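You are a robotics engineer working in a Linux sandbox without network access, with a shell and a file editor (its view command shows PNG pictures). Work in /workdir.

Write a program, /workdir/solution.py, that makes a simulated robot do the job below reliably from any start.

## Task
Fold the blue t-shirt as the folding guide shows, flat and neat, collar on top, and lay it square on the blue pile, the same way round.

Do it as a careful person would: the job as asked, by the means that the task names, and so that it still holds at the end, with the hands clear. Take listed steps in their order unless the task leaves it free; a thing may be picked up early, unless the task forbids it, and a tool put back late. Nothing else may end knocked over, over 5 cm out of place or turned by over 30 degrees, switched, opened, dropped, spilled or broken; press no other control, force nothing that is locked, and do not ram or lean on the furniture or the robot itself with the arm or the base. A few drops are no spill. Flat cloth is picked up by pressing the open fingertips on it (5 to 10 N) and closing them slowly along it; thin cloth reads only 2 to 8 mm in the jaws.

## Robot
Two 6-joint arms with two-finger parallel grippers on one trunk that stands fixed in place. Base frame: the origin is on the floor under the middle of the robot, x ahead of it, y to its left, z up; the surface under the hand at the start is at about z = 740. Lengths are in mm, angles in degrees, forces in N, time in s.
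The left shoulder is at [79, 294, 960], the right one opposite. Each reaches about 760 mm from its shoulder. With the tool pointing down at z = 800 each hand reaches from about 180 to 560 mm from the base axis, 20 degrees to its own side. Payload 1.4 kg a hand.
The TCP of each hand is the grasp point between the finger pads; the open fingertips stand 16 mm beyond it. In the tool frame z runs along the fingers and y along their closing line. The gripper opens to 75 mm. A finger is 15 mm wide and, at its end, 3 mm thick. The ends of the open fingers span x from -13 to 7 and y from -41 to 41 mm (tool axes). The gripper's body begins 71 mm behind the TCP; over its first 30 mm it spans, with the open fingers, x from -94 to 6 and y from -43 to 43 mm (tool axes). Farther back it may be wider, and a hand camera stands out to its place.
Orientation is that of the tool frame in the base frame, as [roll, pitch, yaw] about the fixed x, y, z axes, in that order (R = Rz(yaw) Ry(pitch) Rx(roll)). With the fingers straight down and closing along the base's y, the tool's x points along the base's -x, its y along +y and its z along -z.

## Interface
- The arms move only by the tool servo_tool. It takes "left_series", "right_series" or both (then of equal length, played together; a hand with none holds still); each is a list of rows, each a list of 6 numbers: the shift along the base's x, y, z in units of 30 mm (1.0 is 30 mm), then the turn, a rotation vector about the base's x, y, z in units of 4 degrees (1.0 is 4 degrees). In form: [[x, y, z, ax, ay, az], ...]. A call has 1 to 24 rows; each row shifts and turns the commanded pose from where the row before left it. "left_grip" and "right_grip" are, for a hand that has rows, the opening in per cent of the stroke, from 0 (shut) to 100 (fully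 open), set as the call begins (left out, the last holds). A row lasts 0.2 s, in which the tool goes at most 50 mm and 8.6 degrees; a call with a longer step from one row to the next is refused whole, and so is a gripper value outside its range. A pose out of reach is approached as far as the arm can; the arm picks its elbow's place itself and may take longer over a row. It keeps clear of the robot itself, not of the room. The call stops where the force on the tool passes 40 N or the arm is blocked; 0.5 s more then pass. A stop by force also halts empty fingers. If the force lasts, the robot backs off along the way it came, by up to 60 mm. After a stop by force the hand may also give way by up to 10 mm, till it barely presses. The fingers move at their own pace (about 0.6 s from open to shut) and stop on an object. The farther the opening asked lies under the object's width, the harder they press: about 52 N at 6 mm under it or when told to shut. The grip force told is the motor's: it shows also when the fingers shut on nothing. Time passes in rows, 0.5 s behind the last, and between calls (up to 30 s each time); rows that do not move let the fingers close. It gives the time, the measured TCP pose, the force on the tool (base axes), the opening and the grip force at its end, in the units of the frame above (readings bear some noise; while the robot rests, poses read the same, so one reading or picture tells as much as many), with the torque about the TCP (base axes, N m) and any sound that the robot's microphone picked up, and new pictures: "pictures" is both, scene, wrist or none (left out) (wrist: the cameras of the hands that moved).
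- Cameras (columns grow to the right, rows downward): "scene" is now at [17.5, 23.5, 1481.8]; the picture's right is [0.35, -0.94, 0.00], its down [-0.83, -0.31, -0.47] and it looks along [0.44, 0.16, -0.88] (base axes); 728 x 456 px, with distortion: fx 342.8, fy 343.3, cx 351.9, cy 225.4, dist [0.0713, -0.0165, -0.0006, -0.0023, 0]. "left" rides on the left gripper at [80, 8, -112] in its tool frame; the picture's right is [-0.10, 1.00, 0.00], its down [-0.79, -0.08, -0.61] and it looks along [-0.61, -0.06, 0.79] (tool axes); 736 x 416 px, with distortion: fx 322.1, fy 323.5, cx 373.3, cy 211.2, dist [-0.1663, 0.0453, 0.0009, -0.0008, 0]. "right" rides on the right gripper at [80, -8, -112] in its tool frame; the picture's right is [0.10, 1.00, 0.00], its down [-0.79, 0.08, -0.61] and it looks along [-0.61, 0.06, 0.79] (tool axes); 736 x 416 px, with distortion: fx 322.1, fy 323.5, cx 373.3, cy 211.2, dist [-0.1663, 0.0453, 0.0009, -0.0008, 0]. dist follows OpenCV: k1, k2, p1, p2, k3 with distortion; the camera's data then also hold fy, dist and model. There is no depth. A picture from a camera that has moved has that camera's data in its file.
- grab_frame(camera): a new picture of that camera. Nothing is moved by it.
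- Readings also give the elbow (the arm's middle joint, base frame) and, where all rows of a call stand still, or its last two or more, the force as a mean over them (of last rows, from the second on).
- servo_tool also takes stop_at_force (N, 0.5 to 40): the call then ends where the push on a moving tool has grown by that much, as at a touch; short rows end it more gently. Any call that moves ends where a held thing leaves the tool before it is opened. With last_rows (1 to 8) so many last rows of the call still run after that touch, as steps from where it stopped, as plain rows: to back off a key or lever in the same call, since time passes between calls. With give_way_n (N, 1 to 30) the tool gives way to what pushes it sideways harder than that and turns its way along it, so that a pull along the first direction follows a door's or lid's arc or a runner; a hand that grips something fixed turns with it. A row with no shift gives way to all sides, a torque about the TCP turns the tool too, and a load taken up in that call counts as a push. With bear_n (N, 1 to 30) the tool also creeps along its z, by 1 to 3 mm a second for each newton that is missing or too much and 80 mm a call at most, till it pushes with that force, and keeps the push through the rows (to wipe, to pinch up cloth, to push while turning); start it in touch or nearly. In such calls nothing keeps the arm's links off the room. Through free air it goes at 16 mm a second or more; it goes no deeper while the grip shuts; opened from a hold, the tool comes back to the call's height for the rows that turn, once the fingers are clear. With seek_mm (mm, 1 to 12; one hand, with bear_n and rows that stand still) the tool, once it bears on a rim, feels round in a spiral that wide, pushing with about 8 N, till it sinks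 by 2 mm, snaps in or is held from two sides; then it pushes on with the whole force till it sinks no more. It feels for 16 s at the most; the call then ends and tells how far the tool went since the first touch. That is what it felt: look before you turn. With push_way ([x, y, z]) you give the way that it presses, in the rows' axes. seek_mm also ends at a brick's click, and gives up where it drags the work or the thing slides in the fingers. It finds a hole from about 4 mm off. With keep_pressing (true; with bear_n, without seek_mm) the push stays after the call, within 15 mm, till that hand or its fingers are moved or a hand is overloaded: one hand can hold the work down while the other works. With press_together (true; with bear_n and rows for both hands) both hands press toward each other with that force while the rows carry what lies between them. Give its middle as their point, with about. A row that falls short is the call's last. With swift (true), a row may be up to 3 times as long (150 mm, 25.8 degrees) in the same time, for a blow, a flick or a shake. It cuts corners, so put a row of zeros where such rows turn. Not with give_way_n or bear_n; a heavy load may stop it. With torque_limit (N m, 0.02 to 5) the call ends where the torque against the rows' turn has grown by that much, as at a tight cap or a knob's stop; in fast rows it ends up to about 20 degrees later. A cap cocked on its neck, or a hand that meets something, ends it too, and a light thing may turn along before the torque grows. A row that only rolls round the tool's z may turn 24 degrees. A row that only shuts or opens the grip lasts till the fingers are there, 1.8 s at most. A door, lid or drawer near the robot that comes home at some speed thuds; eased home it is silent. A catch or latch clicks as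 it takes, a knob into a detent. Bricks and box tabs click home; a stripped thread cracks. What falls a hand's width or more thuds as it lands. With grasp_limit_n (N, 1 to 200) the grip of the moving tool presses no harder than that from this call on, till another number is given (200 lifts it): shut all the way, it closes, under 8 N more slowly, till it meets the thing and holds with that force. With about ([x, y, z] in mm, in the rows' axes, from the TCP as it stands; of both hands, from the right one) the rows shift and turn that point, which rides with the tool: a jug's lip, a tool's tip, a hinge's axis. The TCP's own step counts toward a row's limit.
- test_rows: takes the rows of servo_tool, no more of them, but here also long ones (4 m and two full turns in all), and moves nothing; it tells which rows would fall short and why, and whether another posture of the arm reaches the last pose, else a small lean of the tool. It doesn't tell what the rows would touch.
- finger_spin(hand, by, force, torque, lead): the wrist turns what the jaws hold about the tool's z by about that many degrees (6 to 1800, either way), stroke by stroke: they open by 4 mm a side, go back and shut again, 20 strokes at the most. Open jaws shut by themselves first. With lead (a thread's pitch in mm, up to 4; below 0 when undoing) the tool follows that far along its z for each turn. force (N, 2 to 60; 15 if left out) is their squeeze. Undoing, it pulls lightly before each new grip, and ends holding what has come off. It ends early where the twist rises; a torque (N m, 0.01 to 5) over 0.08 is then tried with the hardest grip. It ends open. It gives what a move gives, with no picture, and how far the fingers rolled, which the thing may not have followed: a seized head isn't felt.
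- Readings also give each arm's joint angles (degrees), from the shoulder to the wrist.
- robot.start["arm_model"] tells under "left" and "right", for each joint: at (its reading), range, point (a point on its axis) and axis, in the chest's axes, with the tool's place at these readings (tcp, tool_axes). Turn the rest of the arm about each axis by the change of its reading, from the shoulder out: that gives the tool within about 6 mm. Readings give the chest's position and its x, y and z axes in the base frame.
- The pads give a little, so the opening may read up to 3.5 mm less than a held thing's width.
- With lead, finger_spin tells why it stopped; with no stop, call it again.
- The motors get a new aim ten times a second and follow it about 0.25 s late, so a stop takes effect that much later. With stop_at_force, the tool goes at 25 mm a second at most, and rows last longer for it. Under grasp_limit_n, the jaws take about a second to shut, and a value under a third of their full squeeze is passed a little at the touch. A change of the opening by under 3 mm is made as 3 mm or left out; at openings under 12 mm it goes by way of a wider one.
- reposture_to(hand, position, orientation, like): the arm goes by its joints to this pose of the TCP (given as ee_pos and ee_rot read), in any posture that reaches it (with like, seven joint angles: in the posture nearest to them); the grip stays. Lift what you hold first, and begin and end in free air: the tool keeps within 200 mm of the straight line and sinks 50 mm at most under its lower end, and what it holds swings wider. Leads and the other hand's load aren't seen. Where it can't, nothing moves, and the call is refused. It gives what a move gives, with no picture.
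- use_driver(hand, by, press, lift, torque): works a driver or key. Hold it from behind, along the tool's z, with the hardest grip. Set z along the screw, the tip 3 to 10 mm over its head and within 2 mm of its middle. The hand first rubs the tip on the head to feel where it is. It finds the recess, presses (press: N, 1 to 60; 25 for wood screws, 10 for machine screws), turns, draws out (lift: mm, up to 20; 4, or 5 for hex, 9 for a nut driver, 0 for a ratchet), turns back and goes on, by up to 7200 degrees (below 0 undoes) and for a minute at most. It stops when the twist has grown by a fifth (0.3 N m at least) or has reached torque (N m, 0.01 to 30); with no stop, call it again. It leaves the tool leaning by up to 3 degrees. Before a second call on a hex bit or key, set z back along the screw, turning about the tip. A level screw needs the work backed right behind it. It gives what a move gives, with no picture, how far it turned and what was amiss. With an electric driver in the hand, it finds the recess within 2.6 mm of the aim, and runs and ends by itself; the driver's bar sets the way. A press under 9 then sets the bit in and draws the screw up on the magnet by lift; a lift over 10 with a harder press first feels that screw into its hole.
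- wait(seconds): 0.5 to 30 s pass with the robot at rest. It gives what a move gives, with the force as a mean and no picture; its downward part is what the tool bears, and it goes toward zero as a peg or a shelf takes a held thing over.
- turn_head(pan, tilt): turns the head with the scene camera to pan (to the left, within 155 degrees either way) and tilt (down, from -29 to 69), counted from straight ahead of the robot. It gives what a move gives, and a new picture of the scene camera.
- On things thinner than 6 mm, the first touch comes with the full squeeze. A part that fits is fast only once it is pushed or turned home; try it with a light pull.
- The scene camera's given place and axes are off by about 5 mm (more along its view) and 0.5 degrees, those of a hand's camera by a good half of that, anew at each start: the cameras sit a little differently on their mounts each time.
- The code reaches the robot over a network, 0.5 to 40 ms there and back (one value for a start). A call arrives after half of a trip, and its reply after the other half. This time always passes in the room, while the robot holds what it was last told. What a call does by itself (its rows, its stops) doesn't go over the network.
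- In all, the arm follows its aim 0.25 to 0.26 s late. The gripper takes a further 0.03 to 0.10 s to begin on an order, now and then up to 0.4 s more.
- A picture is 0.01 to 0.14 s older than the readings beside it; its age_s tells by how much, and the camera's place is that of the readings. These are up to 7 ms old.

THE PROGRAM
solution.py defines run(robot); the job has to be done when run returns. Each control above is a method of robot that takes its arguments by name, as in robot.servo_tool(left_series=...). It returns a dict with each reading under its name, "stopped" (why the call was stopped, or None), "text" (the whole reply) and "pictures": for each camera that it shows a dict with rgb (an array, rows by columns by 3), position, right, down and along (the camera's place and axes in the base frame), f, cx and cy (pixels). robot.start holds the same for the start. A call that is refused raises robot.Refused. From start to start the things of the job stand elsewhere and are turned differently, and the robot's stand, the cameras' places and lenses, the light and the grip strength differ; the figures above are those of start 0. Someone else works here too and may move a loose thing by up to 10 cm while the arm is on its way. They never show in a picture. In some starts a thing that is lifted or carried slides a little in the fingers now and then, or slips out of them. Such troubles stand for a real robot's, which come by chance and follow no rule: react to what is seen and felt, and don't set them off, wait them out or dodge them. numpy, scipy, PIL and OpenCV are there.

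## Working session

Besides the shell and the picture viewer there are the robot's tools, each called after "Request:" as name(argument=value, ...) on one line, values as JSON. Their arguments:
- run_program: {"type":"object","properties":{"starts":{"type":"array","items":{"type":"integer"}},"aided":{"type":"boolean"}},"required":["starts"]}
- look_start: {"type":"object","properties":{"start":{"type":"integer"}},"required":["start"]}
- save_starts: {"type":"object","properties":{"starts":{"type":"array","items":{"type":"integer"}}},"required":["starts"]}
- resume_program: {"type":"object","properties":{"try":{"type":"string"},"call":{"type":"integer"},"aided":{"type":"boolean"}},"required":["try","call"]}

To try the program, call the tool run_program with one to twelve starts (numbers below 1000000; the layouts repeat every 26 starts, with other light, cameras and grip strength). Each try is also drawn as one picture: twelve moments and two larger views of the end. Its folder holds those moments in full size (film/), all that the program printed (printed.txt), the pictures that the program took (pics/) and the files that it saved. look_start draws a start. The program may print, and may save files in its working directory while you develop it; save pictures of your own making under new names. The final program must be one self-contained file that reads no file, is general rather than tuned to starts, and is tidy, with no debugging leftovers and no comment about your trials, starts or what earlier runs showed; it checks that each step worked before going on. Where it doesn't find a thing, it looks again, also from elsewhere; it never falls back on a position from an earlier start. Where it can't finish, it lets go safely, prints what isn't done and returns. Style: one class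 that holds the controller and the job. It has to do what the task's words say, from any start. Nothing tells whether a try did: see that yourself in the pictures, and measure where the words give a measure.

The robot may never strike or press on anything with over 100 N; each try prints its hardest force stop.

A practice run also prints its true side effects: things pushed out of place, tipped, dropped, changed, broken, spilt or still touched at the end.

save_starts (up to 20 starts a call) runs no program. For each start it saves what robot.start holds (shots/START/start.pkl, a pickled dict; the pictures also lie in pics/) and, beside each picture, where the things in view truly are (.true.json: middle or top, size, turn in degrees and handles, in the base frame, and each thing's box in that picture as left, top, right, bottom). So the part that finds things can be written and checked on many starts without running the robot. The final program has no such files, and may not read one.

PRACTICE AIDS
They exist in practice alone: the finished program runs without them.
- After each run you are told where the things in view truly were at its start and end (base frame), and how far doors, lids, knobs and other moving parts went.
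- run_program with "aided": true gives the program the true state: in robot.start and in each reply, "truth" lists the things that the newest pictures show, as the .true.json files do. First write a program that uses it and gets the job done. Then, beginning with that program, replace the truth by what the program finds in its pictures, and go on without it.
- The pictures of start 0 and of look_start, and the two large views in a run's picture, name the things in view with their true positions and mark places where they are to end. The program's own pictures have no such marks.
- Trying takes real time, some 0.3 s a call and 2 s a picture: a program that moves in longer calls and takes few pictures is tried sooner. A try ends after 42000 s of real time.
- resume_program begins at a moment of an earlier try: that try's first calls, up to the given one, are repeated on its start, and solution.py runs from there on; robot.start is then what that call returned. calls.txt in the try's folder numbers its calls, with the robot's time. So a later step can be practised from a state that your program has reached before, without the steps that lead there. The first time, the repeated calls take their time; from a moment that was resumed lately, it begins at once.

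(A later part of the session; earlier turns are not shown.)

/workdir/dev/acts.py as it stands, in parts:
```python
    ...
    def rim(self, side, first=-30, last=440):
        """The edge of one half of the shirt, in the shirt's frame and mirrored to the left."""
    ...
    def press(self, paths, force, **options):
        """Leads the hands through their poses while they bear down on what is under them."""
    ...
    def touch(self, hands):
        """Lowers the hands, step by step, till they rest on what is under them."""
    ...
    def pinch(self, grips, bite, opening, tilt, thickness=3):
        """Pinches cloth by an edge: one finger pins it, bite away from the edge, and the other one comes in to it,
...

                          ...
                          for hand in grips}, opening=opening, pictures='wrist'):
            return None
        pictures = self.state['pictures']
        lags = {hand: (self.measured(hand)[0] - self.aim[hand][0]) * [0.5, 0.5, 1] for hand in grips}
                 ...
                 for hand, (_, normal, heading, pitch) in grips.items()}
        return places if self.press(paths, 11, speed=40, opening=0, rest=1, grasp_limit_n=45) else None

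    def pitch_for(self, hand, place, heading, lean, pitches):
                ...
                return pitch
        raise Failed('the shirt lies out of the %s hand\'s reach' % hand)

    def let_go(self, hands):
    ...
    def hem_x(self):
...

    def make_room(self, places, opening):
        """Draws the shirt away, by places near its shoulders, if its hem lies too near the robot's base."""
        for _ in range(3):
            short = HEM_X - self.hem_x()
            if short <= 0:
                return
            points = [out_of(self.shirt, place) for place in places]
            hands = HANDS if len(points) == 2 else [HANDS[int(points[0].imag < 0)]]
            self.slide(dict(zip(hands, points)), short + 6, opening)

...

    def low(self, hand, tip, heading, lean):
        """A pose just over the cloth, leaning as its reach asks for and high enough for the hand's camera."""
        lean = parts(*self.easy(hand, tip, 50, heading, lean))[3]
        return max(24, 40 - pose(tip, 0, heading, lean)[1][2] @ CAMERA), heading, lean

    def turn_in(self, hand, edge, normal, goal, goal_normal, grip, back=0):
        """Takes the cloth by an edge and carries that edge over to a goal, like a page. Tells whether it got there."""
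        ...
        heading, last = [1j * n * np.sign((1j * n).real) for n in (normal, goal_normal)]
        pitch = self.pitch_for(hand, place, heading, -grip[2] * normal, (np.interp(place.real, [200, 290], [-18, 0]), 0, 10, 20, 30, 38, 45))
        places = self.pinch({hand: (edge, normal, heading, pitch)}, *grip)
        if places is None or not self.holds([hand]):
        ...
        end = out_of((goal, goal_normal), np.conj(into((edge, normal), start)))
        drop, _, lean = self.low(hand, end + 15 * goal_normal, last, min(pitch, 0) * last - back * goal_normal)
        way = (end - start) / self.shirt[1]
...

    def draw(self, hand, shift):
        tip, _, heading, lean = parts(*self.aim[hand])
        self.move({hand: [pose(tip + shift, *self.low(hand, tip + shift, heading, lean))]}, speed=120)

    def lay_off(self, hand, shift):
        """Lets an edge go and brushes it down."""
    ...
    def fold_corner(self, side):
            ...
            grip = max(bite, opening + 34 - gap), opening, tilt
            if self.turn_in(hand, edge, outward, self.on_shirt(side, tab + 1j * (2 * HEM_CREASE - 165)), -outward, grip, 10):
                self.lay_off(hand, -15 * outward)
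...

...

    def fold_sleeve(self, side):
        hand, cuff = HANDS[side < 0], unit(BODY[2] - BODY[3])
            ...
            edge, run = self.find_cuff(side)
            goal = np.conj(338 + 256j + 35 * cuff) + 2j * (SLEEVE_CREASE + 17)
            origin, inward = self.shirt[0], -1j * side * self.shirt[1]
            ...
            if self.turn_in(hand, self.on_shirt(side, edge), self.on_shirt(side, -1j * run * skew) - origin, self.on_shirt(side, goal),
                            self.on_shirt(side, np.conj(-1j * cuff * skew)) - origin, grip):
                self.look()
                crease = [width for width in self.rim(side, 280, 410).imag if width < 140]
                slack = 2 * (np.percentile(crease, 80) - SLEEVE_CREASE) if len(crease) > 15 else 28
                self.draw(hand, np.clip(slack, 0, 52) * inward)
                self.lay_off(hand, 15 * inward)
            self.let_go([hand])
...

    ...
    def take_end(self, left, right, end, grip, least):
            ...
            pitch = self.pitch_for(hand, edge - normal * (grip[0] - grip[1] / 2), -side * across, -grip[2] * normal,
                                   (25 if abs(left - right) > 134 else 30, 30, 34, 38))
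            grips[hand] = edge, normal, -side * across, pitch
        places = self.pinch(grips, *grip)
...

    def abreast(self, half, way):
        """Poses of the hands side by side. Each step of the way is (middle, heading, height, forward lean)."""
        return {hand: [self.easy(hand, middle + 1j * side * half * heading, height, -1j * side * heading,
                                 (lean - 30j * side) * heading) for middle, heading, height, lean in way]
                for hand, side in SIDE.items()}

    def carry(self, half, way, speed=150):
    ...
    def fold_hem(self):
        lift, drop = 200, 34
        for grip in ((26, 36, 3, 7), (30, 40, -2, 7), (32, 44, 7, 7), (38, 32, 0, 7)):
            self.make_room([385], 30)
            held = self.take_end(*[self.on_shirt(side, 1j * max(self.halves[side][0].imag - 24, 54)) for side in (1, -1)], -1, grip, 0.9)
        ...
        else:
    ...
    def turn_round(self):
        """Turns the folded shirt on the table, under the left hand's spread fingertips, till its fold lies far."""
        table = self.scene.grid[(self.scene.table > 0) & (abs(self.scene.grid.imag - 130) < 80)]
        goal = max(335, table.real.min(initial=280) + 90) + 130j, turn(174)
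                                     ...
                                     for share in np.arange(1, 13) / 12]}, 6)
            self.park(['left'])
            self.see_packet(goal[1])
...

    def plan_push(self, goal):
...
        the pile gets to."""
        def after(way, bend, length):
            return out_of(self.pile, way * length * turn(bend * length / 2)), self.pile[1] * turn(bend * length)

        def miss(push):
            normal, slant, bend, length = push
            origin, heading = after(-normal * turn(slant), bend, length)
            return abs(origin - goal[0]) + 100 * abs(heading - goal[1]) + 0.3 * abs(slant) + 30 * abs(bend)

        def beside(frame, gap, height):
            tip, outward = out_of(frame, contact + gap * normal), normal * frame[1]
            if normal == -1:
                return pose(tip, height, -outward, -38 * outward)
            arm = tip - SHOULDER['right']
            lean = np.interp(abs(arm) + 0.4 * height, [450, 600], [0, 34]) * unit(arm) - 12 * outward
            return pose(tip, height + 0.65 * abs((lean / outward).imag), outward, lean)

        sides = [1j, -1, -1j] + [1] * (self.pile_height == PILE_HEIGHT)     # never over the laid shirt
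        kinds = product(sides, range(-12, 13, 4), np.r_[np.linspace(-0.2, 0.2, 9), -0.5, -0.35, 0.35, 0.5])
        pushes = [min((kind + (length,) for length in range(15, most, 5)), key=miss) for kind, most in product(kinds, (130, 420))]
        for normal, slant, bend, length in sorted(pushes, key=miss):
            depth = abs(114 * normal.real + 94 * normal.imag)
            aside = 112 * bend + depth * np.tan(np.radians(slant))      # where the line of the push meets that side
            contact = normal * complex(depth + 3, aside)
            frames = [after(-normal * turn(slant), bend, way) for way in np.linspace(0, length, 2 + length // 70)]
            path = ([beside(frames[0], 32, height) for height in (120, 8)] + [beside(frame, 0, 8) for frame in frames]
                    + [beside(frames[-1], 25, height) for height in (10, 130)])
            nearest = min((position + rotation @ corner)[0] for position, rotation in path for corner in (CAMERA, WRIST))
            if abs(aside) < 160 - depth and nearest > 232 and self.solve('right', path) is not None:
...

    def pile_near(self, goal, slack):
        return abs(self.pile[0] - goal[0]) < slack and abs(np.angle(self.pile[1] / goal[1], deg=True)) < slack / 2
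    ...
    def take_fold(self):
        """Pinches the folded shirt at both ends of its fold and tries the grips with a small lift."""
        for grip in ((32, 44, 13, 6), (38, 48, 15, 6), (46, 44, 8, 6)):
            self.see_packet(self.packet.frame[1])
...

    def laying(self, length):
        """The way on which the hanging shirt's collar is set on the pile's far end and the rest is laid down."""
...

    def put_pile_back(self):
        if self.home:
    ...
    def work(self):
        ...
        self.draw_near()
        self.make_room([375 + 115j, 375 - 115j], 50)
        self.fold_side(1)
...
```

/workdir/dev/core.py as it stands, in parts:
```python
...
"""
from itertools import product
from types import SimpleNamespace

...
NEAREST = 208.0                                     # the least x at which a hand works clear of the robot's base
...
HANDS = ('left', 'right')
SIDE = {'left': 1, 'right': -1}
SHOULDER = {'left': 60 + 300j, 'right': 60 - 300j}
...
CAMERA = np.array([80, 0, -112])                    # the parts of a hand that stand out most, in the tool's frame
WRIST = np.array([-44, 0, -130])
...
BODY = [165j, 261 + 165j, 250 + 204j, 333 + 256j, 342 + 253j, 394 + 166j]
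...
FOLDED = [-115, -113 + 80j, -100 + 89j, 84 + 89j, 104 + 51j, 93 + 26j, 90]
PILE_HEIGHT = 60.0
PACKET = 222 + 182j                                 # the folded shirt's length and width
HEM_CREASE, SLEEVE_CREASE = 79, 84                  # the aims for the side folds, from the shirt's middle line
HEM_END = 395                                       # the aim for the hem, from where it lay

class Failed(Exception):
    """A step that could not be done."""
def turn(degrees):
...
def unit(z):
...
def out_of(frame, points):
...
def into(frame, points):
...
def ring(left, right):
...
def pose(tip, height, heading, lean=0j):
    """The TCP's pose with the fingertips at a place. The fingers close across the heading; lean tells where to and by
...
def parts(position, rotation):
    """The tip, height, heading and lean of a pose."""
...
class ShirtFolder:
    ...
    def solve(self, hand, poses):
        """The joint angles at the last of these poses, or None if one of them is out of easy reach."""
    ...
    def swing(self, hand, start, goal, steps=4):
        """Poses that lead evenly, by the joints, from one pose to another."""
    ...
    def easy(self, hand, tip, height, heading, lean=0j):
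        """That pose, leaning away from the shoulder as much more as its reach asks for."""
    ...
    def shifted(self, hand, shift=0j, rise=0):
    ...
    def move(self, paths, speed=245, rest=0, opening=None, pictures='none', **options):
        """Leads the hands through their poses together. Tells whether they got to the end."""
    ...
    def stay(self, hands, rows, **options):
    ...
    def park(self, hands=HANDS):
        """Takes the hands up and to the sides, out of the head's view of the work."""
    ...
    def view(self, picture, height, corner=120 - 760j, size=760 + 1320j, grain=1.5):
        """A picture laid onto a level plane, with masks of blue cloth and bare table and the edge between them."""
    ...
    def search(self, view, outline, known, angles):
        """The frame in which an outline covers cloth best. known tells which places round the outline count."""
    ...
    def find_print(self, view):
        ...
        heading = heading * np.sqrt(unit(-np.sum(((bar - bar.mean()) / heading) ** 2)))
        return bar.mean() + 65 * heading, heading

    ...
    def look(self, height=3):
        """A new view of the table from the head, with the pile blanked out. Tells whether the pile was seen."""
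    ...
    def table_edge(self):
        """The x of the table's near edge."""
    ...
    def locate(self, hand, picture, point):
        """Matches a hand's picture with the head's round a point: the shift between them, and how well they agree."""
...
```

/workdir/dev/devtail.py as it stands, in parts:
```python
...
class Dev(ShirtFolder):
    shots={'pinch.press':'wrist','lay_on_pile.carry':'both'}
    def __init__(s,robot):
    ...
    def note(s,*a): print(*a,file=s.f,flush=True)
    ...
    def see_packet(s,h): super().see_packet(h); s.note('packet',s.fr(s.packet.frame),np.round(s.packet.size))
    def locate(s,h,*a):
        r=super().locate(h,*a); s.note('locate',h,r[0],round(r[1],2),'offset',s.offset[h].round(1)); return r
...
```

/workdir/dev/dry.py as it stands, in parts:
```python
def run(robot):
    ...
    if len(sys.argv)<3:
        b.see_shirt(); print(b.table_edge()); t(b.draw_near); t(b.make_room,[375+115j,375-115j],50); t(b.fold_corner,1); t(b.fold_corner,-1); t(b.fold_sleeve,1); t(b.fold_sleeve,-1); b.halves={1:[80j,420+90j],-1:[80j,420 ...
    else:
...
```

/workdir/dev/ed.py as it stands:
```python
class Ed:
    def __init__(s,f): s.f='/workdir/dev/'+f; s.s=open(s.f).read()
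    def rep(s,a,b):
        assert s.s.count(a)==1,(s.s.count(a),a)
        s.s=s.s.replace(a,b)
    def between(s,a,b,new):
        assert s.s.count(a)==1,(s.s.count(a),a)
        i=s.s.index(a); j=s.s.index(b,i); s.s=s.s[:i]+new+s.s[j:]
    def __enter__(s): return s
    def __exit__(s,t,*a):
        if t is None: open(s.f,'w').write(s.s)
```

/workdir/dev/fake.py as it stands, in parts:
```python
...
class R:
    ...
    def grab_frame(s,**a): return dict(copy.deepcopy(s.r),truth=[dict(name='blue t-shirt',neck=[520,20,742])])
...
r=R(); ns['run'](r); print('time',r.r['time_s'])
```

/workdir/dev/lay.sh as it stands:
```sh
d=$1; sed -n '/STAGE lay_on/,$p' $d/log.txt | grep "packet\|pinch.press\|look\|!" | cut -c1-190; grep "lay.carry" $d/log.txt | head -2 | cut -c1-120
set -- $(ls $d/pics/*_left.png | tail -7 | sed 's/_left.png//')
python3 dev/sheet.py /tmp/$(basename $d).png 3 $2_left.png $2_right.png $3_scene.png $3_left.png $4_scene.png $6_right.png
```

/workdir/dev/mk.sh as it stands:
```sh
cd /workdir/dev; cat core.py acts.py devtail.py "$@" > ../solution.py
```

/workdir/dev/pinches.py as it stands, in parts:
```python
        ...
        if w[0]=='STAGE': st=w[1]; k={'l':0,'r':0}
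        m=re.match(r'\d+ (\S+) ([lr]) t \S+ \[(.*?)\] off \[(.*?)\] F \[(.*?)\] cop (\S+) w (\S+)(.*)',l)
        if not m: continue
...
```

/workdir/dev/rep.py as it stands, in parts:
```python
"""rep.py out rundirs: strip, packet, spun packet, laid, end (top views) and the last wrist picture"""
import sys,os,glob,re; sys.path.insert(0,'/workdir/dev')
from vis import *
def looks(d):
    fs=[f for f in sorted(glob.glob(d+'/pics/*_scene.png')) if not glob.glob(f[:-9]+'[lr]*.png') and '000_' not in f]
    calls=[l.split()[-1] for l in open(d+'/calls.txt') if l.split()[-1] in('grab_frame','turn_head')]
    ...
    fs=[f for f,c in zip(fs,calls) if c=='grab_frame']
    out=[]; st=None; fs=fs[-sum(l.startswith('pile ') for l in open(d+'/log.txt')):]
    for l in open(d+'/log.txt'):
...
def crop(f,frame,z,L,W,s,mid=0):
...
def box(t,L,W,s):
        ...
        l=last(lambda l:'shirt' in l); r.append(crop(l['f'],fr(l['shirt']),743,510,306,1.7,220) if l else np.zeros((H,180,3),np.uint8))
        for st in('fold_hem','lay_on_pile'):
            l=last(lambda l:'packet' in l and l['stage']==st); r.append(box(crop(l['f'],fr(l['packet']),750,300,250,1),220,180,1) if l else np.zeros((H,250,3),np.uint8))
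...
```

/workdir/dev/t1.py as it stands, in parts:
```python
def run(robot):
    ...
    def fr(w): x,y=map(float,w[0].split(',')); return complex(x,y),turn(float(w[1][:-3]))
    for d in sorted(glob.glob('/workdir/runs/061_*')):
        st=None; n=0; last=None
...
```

```bash
cd /workdir/runs; ls 061_start719/pics | grep 151; cat > /tmp/h.py <<'E'
import sys,glob,re,json; sys.path.insert(0,'/workdir/dev')
from rep import *
T=[]
for d in sorted(glob.glob('/workdir/runs/061_*')+glob.glob('/workdir/runs/056_*')):
    L=[l for l in open(d+'/log.txt') if 'lay_on_pile.carry' in l]
    if len(L)<4: continue
    P=[np.array(re.search(r'\[(.*?)\]',l).group(1).split(),float) for l in L[:2]]
    f=[f for f in sorted(glob.glob(d+'/pics/*_scene.png'))[1:] if glob.glob(f[:-9]+'left.png')][0]
    a,b=[complex(*p[:2]) for p in P]; frame=((a+b)/2,-1j*(a-b)/abs(a-b)); z=(P[0][2]+P[1][2])/2-14
    t=crop(f,frame,z-190,240,300,1,60); cv2.line(t,(150,0),(150,240),(255,0,0)); cv2.line(t,(0,180),(300,180),(255,0,0))
    cv2.putText(t,d[-3:],(2,14),0,0.5,(255,0,0),2); T.append(t)
T+=[T[0]*0]*(-len(T)%4)
Image.fromarray(np.vstack([np.hstack(T[i:i+4]) for i in range(0,len(T),4)])).save('/tmp/a.png')
E
python /tmp/h.py
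```

```text
151_left.json
151_left.png
151_right.json
151_right.png
151_scene.json
151_scene.png
```

View /tmp/a.png

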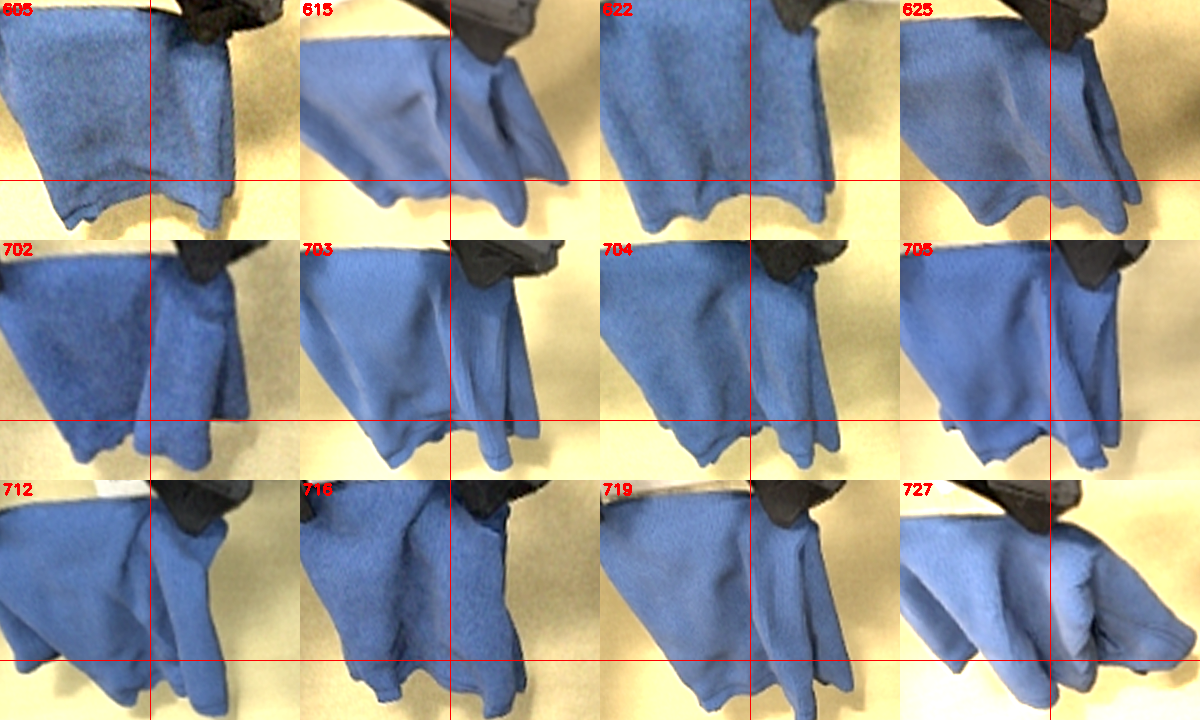

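```bash
cd /workdir/runs; cat > /tmp/h.py <<'E'
import sys,glob,re,json; sys.path.insert(0,'/workdir/dev')
from rep import *
T=[]
for d in sorted(glob.glob('/workdir/runs/061_*')+glob.glob('/workdir/runs/056_*')):
    L=[l for l in open(d+'/log.txt') if 'lay_on_pile.carry' in l]
    if len(L)<6: continue
    f=[f for f in sorted(glob.glob(d+'/pics/*_scene.png'))[1:] if glob.glob(f[:-9]+'left.png')][1]
    l=[l for l in looks(d) if 'packet' in l][-1]
    t=box(crop(f,fr(l['pile']),805,330,280,1,10),222,182,1)
    cv2.putText(t,d[-3:],(2,14),0,0.5,(255,0,0),2); T.append(t)
T.append(box(crop(l['f'],fr(l['pile']),805,330,280,1,10),222,182,1))
T+=[T[0]*0]*(-len(T)%4)
Image.fromarray(np.vstack([np.hstack(T[i:i+4]) for i in range(0,len(T),4)])).save('/tmp/a.png')
E
python /tmp/h.py
```

```text
(no output)
```

View /tmp/a.png

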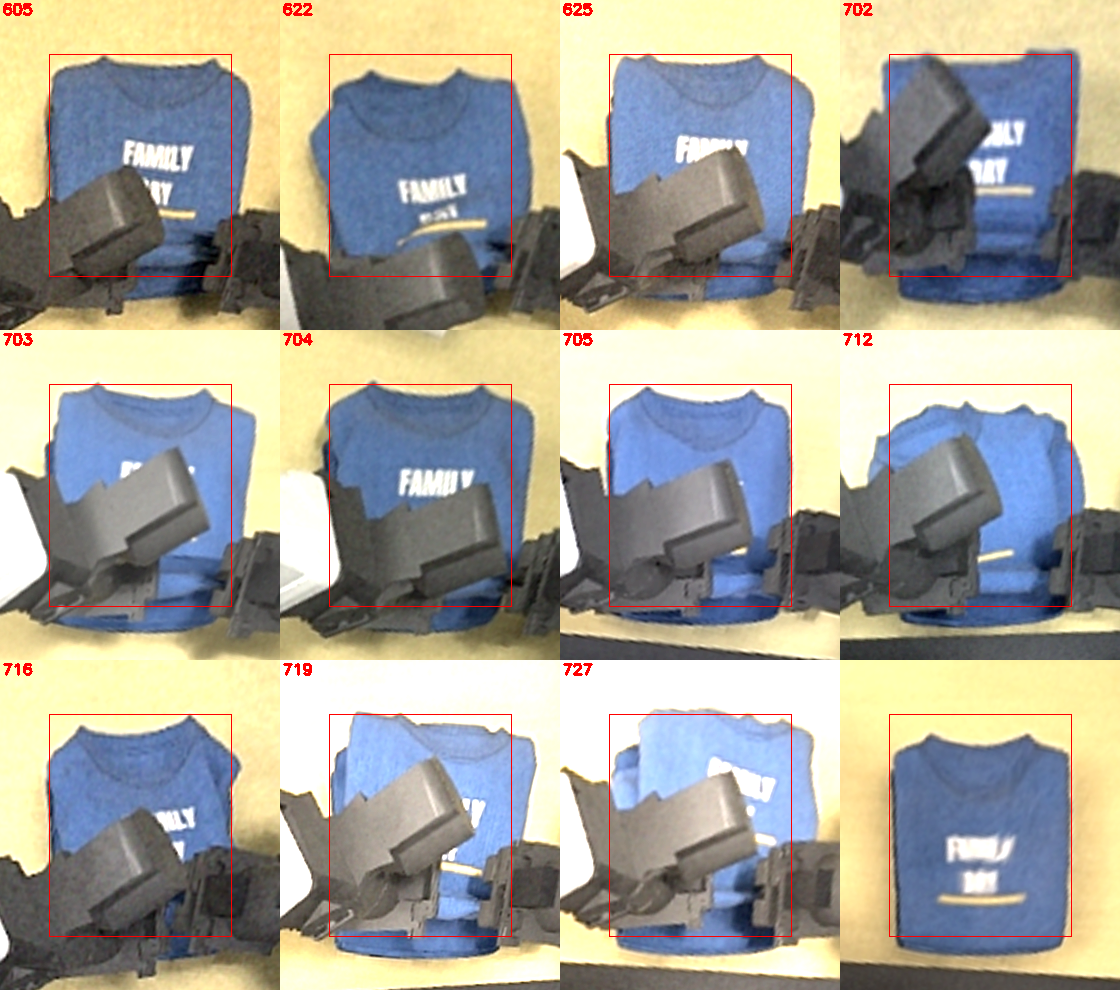

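```bash
cd /workdir/runs; cat > ../dev/slv.py <<'E'
import sys,glob,re,json; sys.path.insert(0,'/workdir/dev')
from rep import *
T=[]
for d in sys.argv[2:]:
    st=None; out=[]; P=None
    for l in open(d+'/log.txt'):
        w=l.split()
        if w[0]=='STAGE': st=w[1]
        if w[0]=='shirt': F=fr(w[1:3]); prof=l
        if st=='fold_sleeve' and len(w)>2 and w[1] in('turn_in','draw','pinch.press'):
            p=np.array(re.search(r'\[(.*?)\]',l).group(1).split(),float); q=(complex(*p[:2])-F[0])/F[1]
            out.append('%s%d,%d'%(' '+w[2]+':' if w[1]=='pinch.press' else '',q.real,q.imag*(1 if w[2]=='l' else -1)))
        if st=='fold_hem': break
    a,b=eval(prof[prof.index('('):]); print(d[-3:],*out,a[::2],b[::2])
    l=[l for l in looks(d) if 'shirt' in l][-1]
    t=box(crop(l['f'],fr(l['shirt']),745,260,260,1,325),400,172,1); cv2.putText(t,d[-3:],(2,14),0,0.5,(255,0,0),2); T.append(t)
T+=[T[0]*0]*(-len(T)%6)
Image.fromarray(np.vstack([np.hstack(T[i:i+6]) for i in range(0,len(T),6)])).save(sys.argv[1])
E
python ../dev/slv.py /tmp/a.png 061_*
```

```text
702  l:274,185 307,-18 306,-70 307,-85  r:267,194 309,-9 308,-36 306,-50 [78, 84, 84, 85, 83] [85, 93, 96, 91, 95]
703  l:271,185 308,-12 310,-32 305,-47  r:256,186 301,-8 295,-36 299,-54 [76, 86, 88, 89, 83] [79, 86, 89, 82, 94]
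704  l:274,187 307,-16 304,-32 306,-50  r:262,187 310,-16 308,-49 308,-65 [79, 85, 89, 90, 83] [74, 84, 87, 86, 94]
705  l:272,178 313,-20 314,-34 311,-46  r:266,189 310,-8 307,-38 306,-52 [64, 79, 86, 86, 81] [87, 88, 88, 86, 94]
708  l:274,185 306,-15 306,-43 305,-55  r:259,192 307,-18 310,-38 307,-53 [76, 84, 85, 87, 83] [74, 80, 82, 80, 100]
711  l:274,182 304,-12 304,-12 306,-28  r:282,195 311,-16 311,-36 308,-50 [69, 77, 82, 78, 97] [95, 93, 94, 89, 93]
712  l:270,179 308,-16 307,-31 308,-48  r:266,202 309,-13 310,-38 309,-54 [73, 86, 90, 91, 83] [86, 93, 94, 94, 108]
713  l:268,189 311,-15 311,-15 314,-31  r:271,188 303,-17 305,-50 307,-66 [79, 83, 89, 84, 82] [70, 81, 90, 93, 112]
716  l:262,185 311,-21 308,-34 310,-49  r:272,194 310,-11 309,-11 310,-25 [61, 66, 65, 71, 93] [72, 79, 82, 77, 87]
719  l:272,195 313,-19 306,-69 309,-84  r:264,188 307,-12 305,-41 306,-57 [74, 82, 83, 85, 85] [71, 80, 85, 82, 97]
724  l:265,182 311,-15 311,-20 312,-36  r:271,201 306,-13 304,-50 305,-67 [69, 80, 84, 84, 75] [86, 92, 93, 95, 0]
727  l:275,191 311,-19 307,-45 309,-63  r:266,206 304,-18 306,-43 304,-56 [71, 83, 84, 78, 86] [95, 95, 90, 92, 100]
```

View /tmp/a.png

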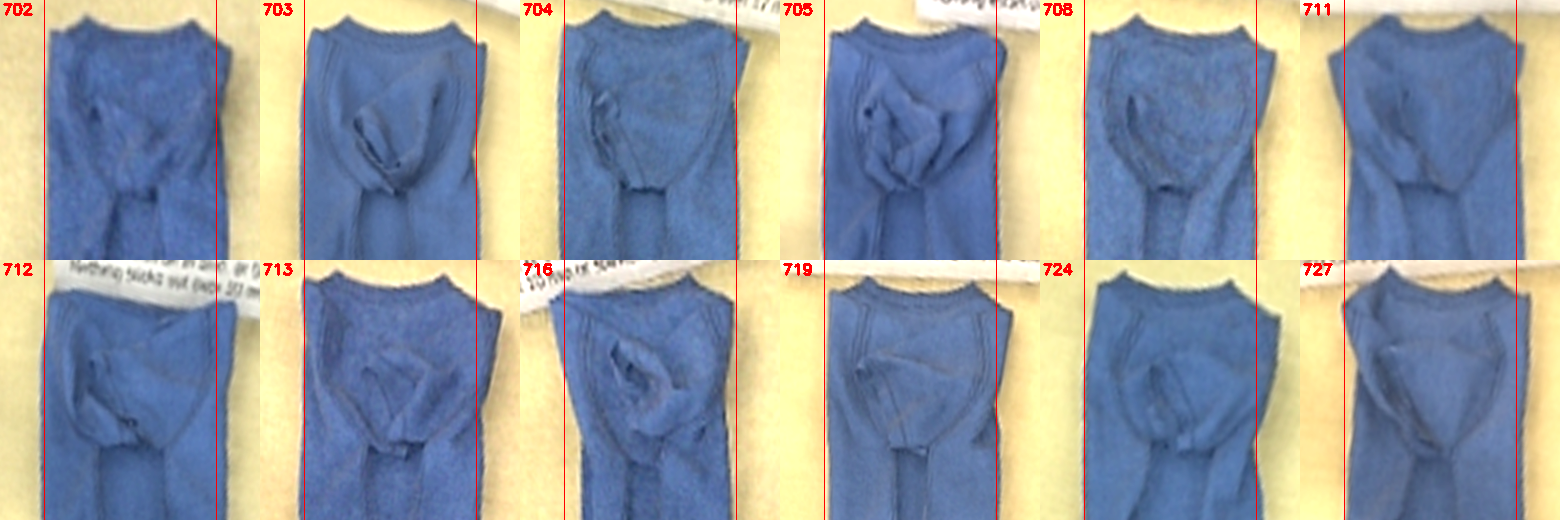

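```bash
cd /workdir/runs; cat > ../dev/neck.py <<'E'
import sys,re,numpy as np
for d in sys.argv[1:]:
    st=None; out=''; last=None
    for l in open(d+'/log.txt'):
        w=l.split()
        if w[0]=='STAGE': st=w[1]; out+=' |'+st[5:6]
        if st=='fold_hem': break
        m=re.search(r"'neck': \[(.*?)\]",l)
        if m:
            p=np.array(m.group(1).split(','),float)
            if last is not None: out+=' %d,%d'%tuple((p-last)[:2])
            last=p
    print(d[-3:],out)
E
python ../dev/neck.py 061_*
```

```text
702  |n -44,4 |c -7,7 |s -3,3 1,-2 |c |c -2,-4 |s -1,-2 0,0 |c |h
703  |n |c -4,2 |s -2,1 0,0 |c |c -1,-5 |s -1,0 0,0 |c |h
704  |n 48,-3 |c -4,6 |s -1,1 1,-3 |c |c -2,-5 |s -1,-2 0,22 |c |h
705  |n 28,3 |c -7,7 |s -1,0 0,0 |c |c -2,-6 |s 0,-1 0,0 |c |h
708  |n |c -6,3 |s -2,1 2,-4 |c |c -2,-6 |s -1,-1 0,0 |c |h
711  |n |c 0,0 |s 0,0 0,0 |c |c 0,-1 |s 0,1 -1,12 |c |h
712  |n 9,0 |c -1,1 |s 0,0 0,0 |c |c -1,-2 |s -2,0 5,5 |c |h
713  |n |c -5,4 |s -2,1 0,0 |c |c -2,-5 |s -1,-1 6,56 |c |h
716  |n 39,5 |c -6,7 |s -1,1 0,0 |c |c -1,-3 -5,-5 |s -1,0 6,14 |c |h
719  |n 30,10 1,3 |c 0,4 |s -1,2 0,-1 |c |c -2,-5 |s 0,0 0,1 |c |h
724  |n |c -9,4 |s -2,0 0,0 |c |c -2,-7 |s -2,-4 -7,42 |c |h
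727  |n 14,7 |c -7,6 |s -2,0 1,0 |c |c -7,-14 |s -1,0 0,18 |c |h
```

```bash
cd /workdir/dev; cat > /tmp/e.py <<'E'
import sys; sys.path.insert(0,'/workdir/dev')
from ed import Ed
with Ed('core.py') as e:
    e.rep("HEM_X = 220.0                                       # the same for a hand that closes along x","HEM_X = 212.0                                       # the least x at which the hem can be taken")
    e.rep("bar.mean() + 65 * heading","bar.mean() + (65 - 5j) * heading")
    e.rep("from itertools import product\n","")
    e.rep("SLEEVE_CREASE = 79, 84","SLEEVE_CREASE = 79, 87")
with Ed('acts.py') as e:
    e.rep("""        return places if self.press(paths, 11, speed=40, opening=0, rest=1, grasp_limit_n=45) else None
""","""        if not self.press(paths, 11, speed=40, opening=0, rest=1, grasp_limit_n=45):
            self.stay(grips, 2, opening=0)
        return places
""")
    e.rep("""reaches a place on the table.\"\"\"""","""reaches a place on the table, if any.\"\"\"""")
    e.rep("""        raise Failed('the shirt lies out of the %s hand\\'s reach' % hand)
""","""        return None
""")
    e.rep("def make_room(self, places, opening):","def make_room(self, places, opening, slack):")
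    e.rep("""        for _ in range(3):
            short = HEM_X - self.hem_x()
            if short <= 0:
                return
""","""        for allowed in (slack, 7):
            short = HEM_X - self.hem_x()
            if short <= allowed:
                return
""")
    e.rep("short + 6, opening)","short + 5, opening)")
    e.rep("self.make_room([385], 30)","self.make_room([385], 30, 7)")
    e.rep("375 - 115j], 50)","375 - 115j], 50, 0)")
    e.rep("def low(self, hand, tip, heading, lean):","def low(self, hand, tip, height, heading, lean):")
    e.rep("return max(24, 40 - pose","return max(height, 40 - pose")
    e.rep("goal_normal, grip, back=0)","goal_normal, grip, height, back=0)")
    e.rep("30, 38, 45))\n        places = self.pinch({hand: (edge, normal, heading, pitch)}, *grip)","30, 36, 42))\n        places = None if pitch is None else self.pinch({hand: (edge, normal, heading, pitch)}, *grip)")
    e.rep("self.low(hand, end + 15 * goal_normal, last,","self.low(hand, end + 15 * goal_normal, height, last,")
    e.rep("""        tip, _, heading, lean = parts(*self.aim[hand])
        self.move({hand: [pose(tip + shift, *self.low(hand, tip + shift, heading, lean))]}, speed=120)""","""        tip, *stance = parts(*self.shifted(hand, shift))
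        self.move({hand: [pose(tip, *self.low(hand, tip, *stance))]}, speed=120)""")
    e.rep("-outward, grip, 10)","-outward, grip, 24, 10)")
    e.rep("np.conj(338 + 256j + 35 * cuff) + 2j * (SLEEVE_CREASE + 17)","np.conj(BODY[3] + 35 * cuff) + 2j * (SLEEVE_CREASE + 14)")
    e.rep("- origin, grip):","- origin, grip, 34 - 7 * side):")
    e.between("                crease = [width","                self.lay_off(hand, 15 * inward)","""                widths = [point.imag + 0.08 * (400 - point.real) for point in self.rim(side, 190, 410) if point.imag < 140]
                slack = 2 * (np.percentile(widths, 70) - SLEEVE_CREASE) if len(widths) > 10 else 30
                self.draw(hand, np.clip(slack, 14, 50) * inward)
""")
    e.rep("""(25 if abs(left - right) > 134 else 30, 30, 34, 38))
""","""(25 if abs(left - right) > 134 else 30, 30, 34, 38, 42))
            if pitch is None:
                return None
""")
    e.rep("for grip in ((26, 36, 3, 7),","for grip in ((28, 36, 2, 7),")
    e.between("        table = self.scene.grid[(self.scene.table > 0) & (abs(self.scene.grid.imag - 130)","            self.park(['left'])","""        goal = max(332, self.table_edge() + 90) + 125j, turn(172)
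        for slack in (1, 1, 1.2, 1.5):
            middle, heading = self.packet.frame
            angle = (np.angle(goal[1] / heading, deg=True) + 120) % 360 - 120
            if abs(angle) < 14 * slack and abs(middle - goal[0]) < 28 * slack:
                return
            shift, arm = goal[0] - middle, middle - SHOULDER['left']
            shift += unit(shift) * min(14, 0.3 * abs(shift))
            pitch, back = [np.interp(abs(arm), [465, 500, 570], values) for values in ([0, 15, 32], [105, 55, 35])]
            angle = min(1.1 * angle + 3 * np.sign(angle), back + 108 + np.angle((arm + shift) / arm, deg=True))
            first = unit(arm) * turn(-min(angle / 2, back))

            def poses(height, shares):
                return [pose(middle + shift * share, height, way, pitch * max(0, 1 - 2 * share) * way)
                        for share in shares for way in [first * turn(angle * share)]]

            above = self.swing('left', self.aim['left'], self.easy('left', middle, 80, first, pitch * first))
            if self.move({'left': above + poses(20, [0])}, opening=75) and self.touch(['left']):
                self.press({'left': poses(parts(*self.aim['left'])[1], np.arange(1, 13) / 12)}, 6)
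""")
    e.between("    def plan_push(","    def pile_near(",'''    def plan_push(self, goal):
        """The right hand's poses for the one push on a side of the pile that brings it nearest to a goal, and where
        the pile gets to. Between the spread fingers it goes the way that it faces, so it is steered like a cart."""
        def beside(frame, gap, height):
            tip, outward = out_of(frame, contact + gap * normal), normal * frame[1]
            if normal == -1:
                return pose(tip, height, -outward, -38 * outward)
            arm = tip - SHOULDER['right']
            lean = np.interp(abs(arm) + 0.4 * height, [450, 600], [0, 34]) * unit(arm) - 12 * outward
            return pose(tip, height + 0.65 * abs((lean / outward).imag), outward, lean)

        sides = [1j, -1, -1j] + [1] * (self.pile_height == PILE_HEIGHT)     # never over the laid shirt
        normals, bends, swerves, lengths, shares = np.meshgrid(
            sides, np.r_[np.linspace(-0.2, 0.2, 9), -0.5, -0.35, 0.35, 0.5], np.linspace(-0.27, 0.27, 7),
            np.arange(15, 400, 8), np.linspace(0, 1, 7), indexing='ij')
        headings = self.pile[1] * turn(lengths * shares * (bends + swerves * (1 - shares)))
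        origins = self.pile[0] - normals * lengths / 6 * (headings.cumsum(-1) - (headings + self.pile[1]) / 2)
        misses = (abs(origins - goal[0]) + 80 * abs(headings - goal[1]) + 25 * abs(bends) + 15 * abs(swerves))[..., -1]
        pushes = [kind + (misses[kind].argmin(),) for kind in np.ndindex(misses.shape[:3])]
        for push in sorted(pushes, key=lambda push: misses[push]):
            normal, aside, frames = normals[push][0], 112 * bends[push][0], list(zip(origins[push], headings[push]))
            contact = normal * complex(abs(110 * normal.real + 88 * normal.imag), aside)
            path = ([beside(frames[0], 38, height) for height in (120, 8)] + [beside(frame, 0, 8) for frame in frames]
                    + [beside(frames[-1], 28, height) for height in (10, 130)])
            nearest = min((position + rotation @ corner)[0] for position, rotation in path for corner in (CAMERA, WRIST))
            if nearest > 232 and self.solve('right', path) is not None:
                return path, frames[-1]
        raise Failed('the pile is out of reach')

''')
    e.rep("((32, 44, 13, 6), (38, 48, 15, 6), (46, 44, 8, 6))","((32, 44, 13, 6), (34, 46, 9, 6), (36, 48, 12, 6), (36, 46, 4, 6))")
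    e.rep('''Each step of the way is (middle, heading, height, forward lean)."""
        return {hand: [self.easy(hand, middle + 1j * side * half * heading, height, -1j * side * heading,
                                 (lean - 30j * side) * heading) for middle, heading, height, lean in way]
                for hand, side in SIDE.items()}
''','''Each step of the way is (middle, heading, height, forward lean) and may
        add by how much the left hand leads (forward + i up) and the right one lags."""
        def place(hand, side, middle, heading, height, lean, lead=0j):
            return self.easy(hand, middle + side * (lead.real + 1j * half) * heading, height + side * lead.imag,
                             -1j * side * heading, (lean - 30j * side) * heading)

        return {hand: [place(hand, side, *step) for step in way] for hand, side in SIDE.items()}
''')
    e.between("    def laying(","    def put_pile_back(",'''    def laying(self, length, lead=0, end=-90):
        """The way on which the hanging shirt's collar is set on the pile's far end and the rest is laid down."""
        lean = np.interp(self.pile[0].real, [295, 345], [5, 22])
        steps = ((145, length + 25, 0), (145, length - 25, 0), (85, length - 45, 0.2), (20, length - 100, 0.4),
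                 (-42, 60, 0.8), (end, 24, 1))
        return [(out_of(self.pile, out + 5j), self.pile[1], PILE_HEIGHT + height, share * lean, lead * 1j ** (1 + share))
                for out, height, share in steps]

    def pile_in_reach(self, slack):
        """Whether both hands reach over the pile, and it leaves them room at the folded shirt."""
        try:
            self.abreast(82, self.laying(PACKET.real, end=-105))
        except Failed:
            return False
        return (abs(out_of(self.pile, 145 + 74j) - SHOULDER['left']) < 660 + 1.2 * slack
                and self.packet.frame[0].imag - out_of(self.pile, ring(FOLDED, FOLDED)).imag.max() > 200)

    def collar_miss(self):
        """By how much the collar's end of the shirt that is being laid lies beyond and to the left of its place."""
        edge = into(self.pile, self.view(self.robot.grab_frame(camera='scene')['pictures']['scene'], PILE_HEIGHT + 5).edge)
        collar = edge.real[(abs(edge.imag) < 60) & (abs(edge.real - 120) < 60)]
        shoulders = edge.imag[(abs(edge.imag) < 170) & (abs(edge.real - 86) < 7)]
        beyond = np.median(collar) - 94 if len(collar) else 12
        return complex(beyond, (shoulders.max() + shoulders.min()) / 2 if len(shoulders) and np.ptp(shoulders) > 140 else 0)

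    def lay_on_pile(self):
        """Lifts the shirt by its fold, so that it turns over, and lays it on the pile face up."""
        middle, half, length = self.take_fold()
        heading, lead = -self.packet.frame[1], 0
        self.carry(half, [(middle + out * heading, heading, height, 0)
                          for out, height in ((-20, 110), (-30, 180), (-30, PILE_HEIGHT + length + 25))])
        for allowed in (9, 12, np.inf):             # one grip may be deeper than the other, which skews the shirt
            way = self.laying(length, lead, -72)
            self.carry(half, way)
            miss = self.collar_miss()
            if abs(miss.imag) < allowed:
                break
            self.carry(half, way[-2::-1])
            lead -= 0.33 * miss.imag
        end = -72 - np.clip(1.2 * miss.real, 4, 24)
        self.carry(half, self.laying(length, lead, end)[-1:], 60)
        self.stay(HANDS, 1, opening=32)
        self.move({hand: [self.shifted(hand, -10 * self.pile[1], 14)] for hand in HANDS}, speed=90)
        self.park()
        under, self.pile_height = self.pile, PILE_HEIGHT + 22
        seen = self.look()
        self.pile, self.uppermost = under, (into(under, self.pile[0]), self.pile[1] / under[1])
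        if not seen or abs(self.uppermost[0] - PRINT_LEAD) > 25 or abs(np.angle(self.uppermost[1], deg=True)) > 12:
            raise Failed('the shirt did not come to lie square on the pile')

''')
with Ed('core.py') as e:
    e.rep("HEM_END = 395 ","PRINT_LEAD = 20                                     # how much nearer to the collar its print lies than on the pile\nHEM_END = 395 ")
with Ed('devtail.py') as e:
    e.rep("    def locate(s,h","    def collar_miss(s): r=super().collar_miss(); s.note('pile',s.fr(s.pile),'MISS',np.round(r)); return r\n    def plan_push(s,g): r=super().plan_push(g); s.note('plan',s.fr(r[1]),'goal',s.fr(g)); return r\n    def locate(s,h")
    e.rep("shots={'pinch.press':'wrist','lay_on_pile.carry':'both'}","shots={'take_fold.carry':'wrist'}")
E
python /tmp/e.py; sed -i 's/375-115j\],50)/375-115j],50,0)/' dry.py; sh mk.sh dry.py; python fake.py 24; python fake.py 24 /workdir/runs/055_start610/pics/116_scene.png; cat > t1.py <<'E'
def run(robot):
    b=Dev(robot); b.packet=SimpleNamespace(frame=(332+125j,-1))
    P=[(414,-334,-20),(438,-241,5),(481,-470,-1),(318,-203,5),(449,-331,25),(490,-410,22),(490,-494,-3),(377,-356,-14),(400,-483,-29),(330,-359,-9),(292,-367,-1),(410,-320,6),(418,-345,-3),(482,-486,7),(417,-363,14),(306,-451,-3),(330,-466,9),(330,-279,6),(479,-363,2),(329,-523,-29),(303,-322,13),(416,-446,-8),(465,-432,-35),(374,-425,25),(338,-425,-8),(317,-274,5)]
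    for i,(x,y,a) in enumerate(P):
        b.pile=home=(complex(x,y),turn(a)); b.pile_height=60; x=np.clip(x-50,320,400); goal=(x-200j,turn((x-400)/15)); out=[b.fr(home)]
        for s in np.linspace(22,38,4):
            if b.pile_in_reach(s): out.append('OK'); break
            b.pile=b.plan_push(goal)[1]; out.append(b.fr(b.pile))
        b.pile_height=82
        for s in np.linspace(22,38,4):
            if b.pile_near(home,s): out.append('OK'); break
            b.pile=b.plan_push(home)[1]; out.append(b.fr(b.pile))
        print(i,' > '.join(out).replace('deg',''))
    for m in (418-57j,440-70j,470-70j,508+68j,530+150j,430+170j,400+0j):
        b.packet=SimpleNamespace(frame=(m,1)); b.scene=b.view(robot.grab_frame()['pictures']['scene'],3)
        def sp(h): b.packet=SimpleNamespace(frame=(332+125j,turn(172)))
        b.see_packet=sp; print(m); b.turn_round()
E
sh mk.sh t1.py; time python fake.py 24
```

```text
193.5
the hem's corner cannot be folded in
the hem's corner cannot be folded in
a sleeve cannot be folded in
the hem did not come to lie at the collar
The job is not finished: the hem's corner cannot be folded in
time 382.29999999999905
True
time 79.20000000000003
0 414,-334 -20 > 423,-200 0 > OK > 414,-334 -20 > OK
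1 438,-241 5 > 435,-194 0 > OK > 438,-241 5 > OK
2 481,-470 -1 > 423,-190 -1 > OK > 481,-470 -1 > OK
3 318,-203 5 > OK > OK
4 449,-331 25 > 399,-198 4 > OK > 449,-331 25 > OK
5 490,-410 22 > 409,-196 -1 > OK > 490,-410 22 > OK
6 490,-494 -3 > 392,-202 13 > OK > 490,-494 -3 > OK
7 377,-356 -14 > 372,-190 3 > OK > 377,-356 -14 > OK
8 400,-483 -29 > 363,-192 16 > 367,-207 16 > 363,-192 16 > 367,-207 16 > 404,-482 -27 > OK
9 330,-359 -9 > 324,-200 -1 > OK > 330,-359 -9 > OK
10 292,-367 -1 > 321,-202 -9 > OK > 292,-367 -1 > OK
11 410,-320 6 > 391,-194 -0 > OK > 410,-320 6 > OK
12 418,-345 -3 > 398,-195 5 > OK > 418,-345 -3 > OK
13 482,-486 7 > 402,-202 7 > OK > 482,-486 7 > OK
14 417,-363 14 > 365,-196 5 > OK > 417,-362 14 > OK
15 306,-451 -3 > 319,-196 -3 > OK > 306,-451 -3 > OK
16 330,-466 9 > 319,-195 -5 > OK > 330,-465 9 > OK
17 330,-279 6 > 325,-200 -6 > OK > 330,-279 6 > OK
18 479,-363 2 > 406,-197 29 > 398,-184 29 > 408,-205 18 > 403,-191 18 > 473,-368 8 > OK
19 329,-523 -29 > 319,-203 4 > OK > 329,-523 -29 > OK
20 303,-322 13 > 307,-195 -6 > OK > 303,-322 13 > OK
21 416,-446 -8 > 373,-196 5 > OK > 416,-445 -8 > OK
22 465,-432 -35 > 446,-173 19 > 452,-211 -0 > OK > 467,-433 -11 > 470,-418 -11 > 467,-433 -11 > 470,-418 -11
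23 374,-425 25 > 320,-201 2 > OK > 374,-425 25 > OK
24 338,-425 -8 > 329,-195 -8 > OK > 338,-425 -8 > OK
25 317,-274 5 > 317,-203 -6 > OK > 317,-274 5 > OK
(418-57j)
(440-70j)
(470-70j)
(508+68j)
(530+150j)
(430+170j)
(400+0j)
time 115.60000000000011
real	0m12.220s
user	0m11.782s
sys	0m0.374s
```

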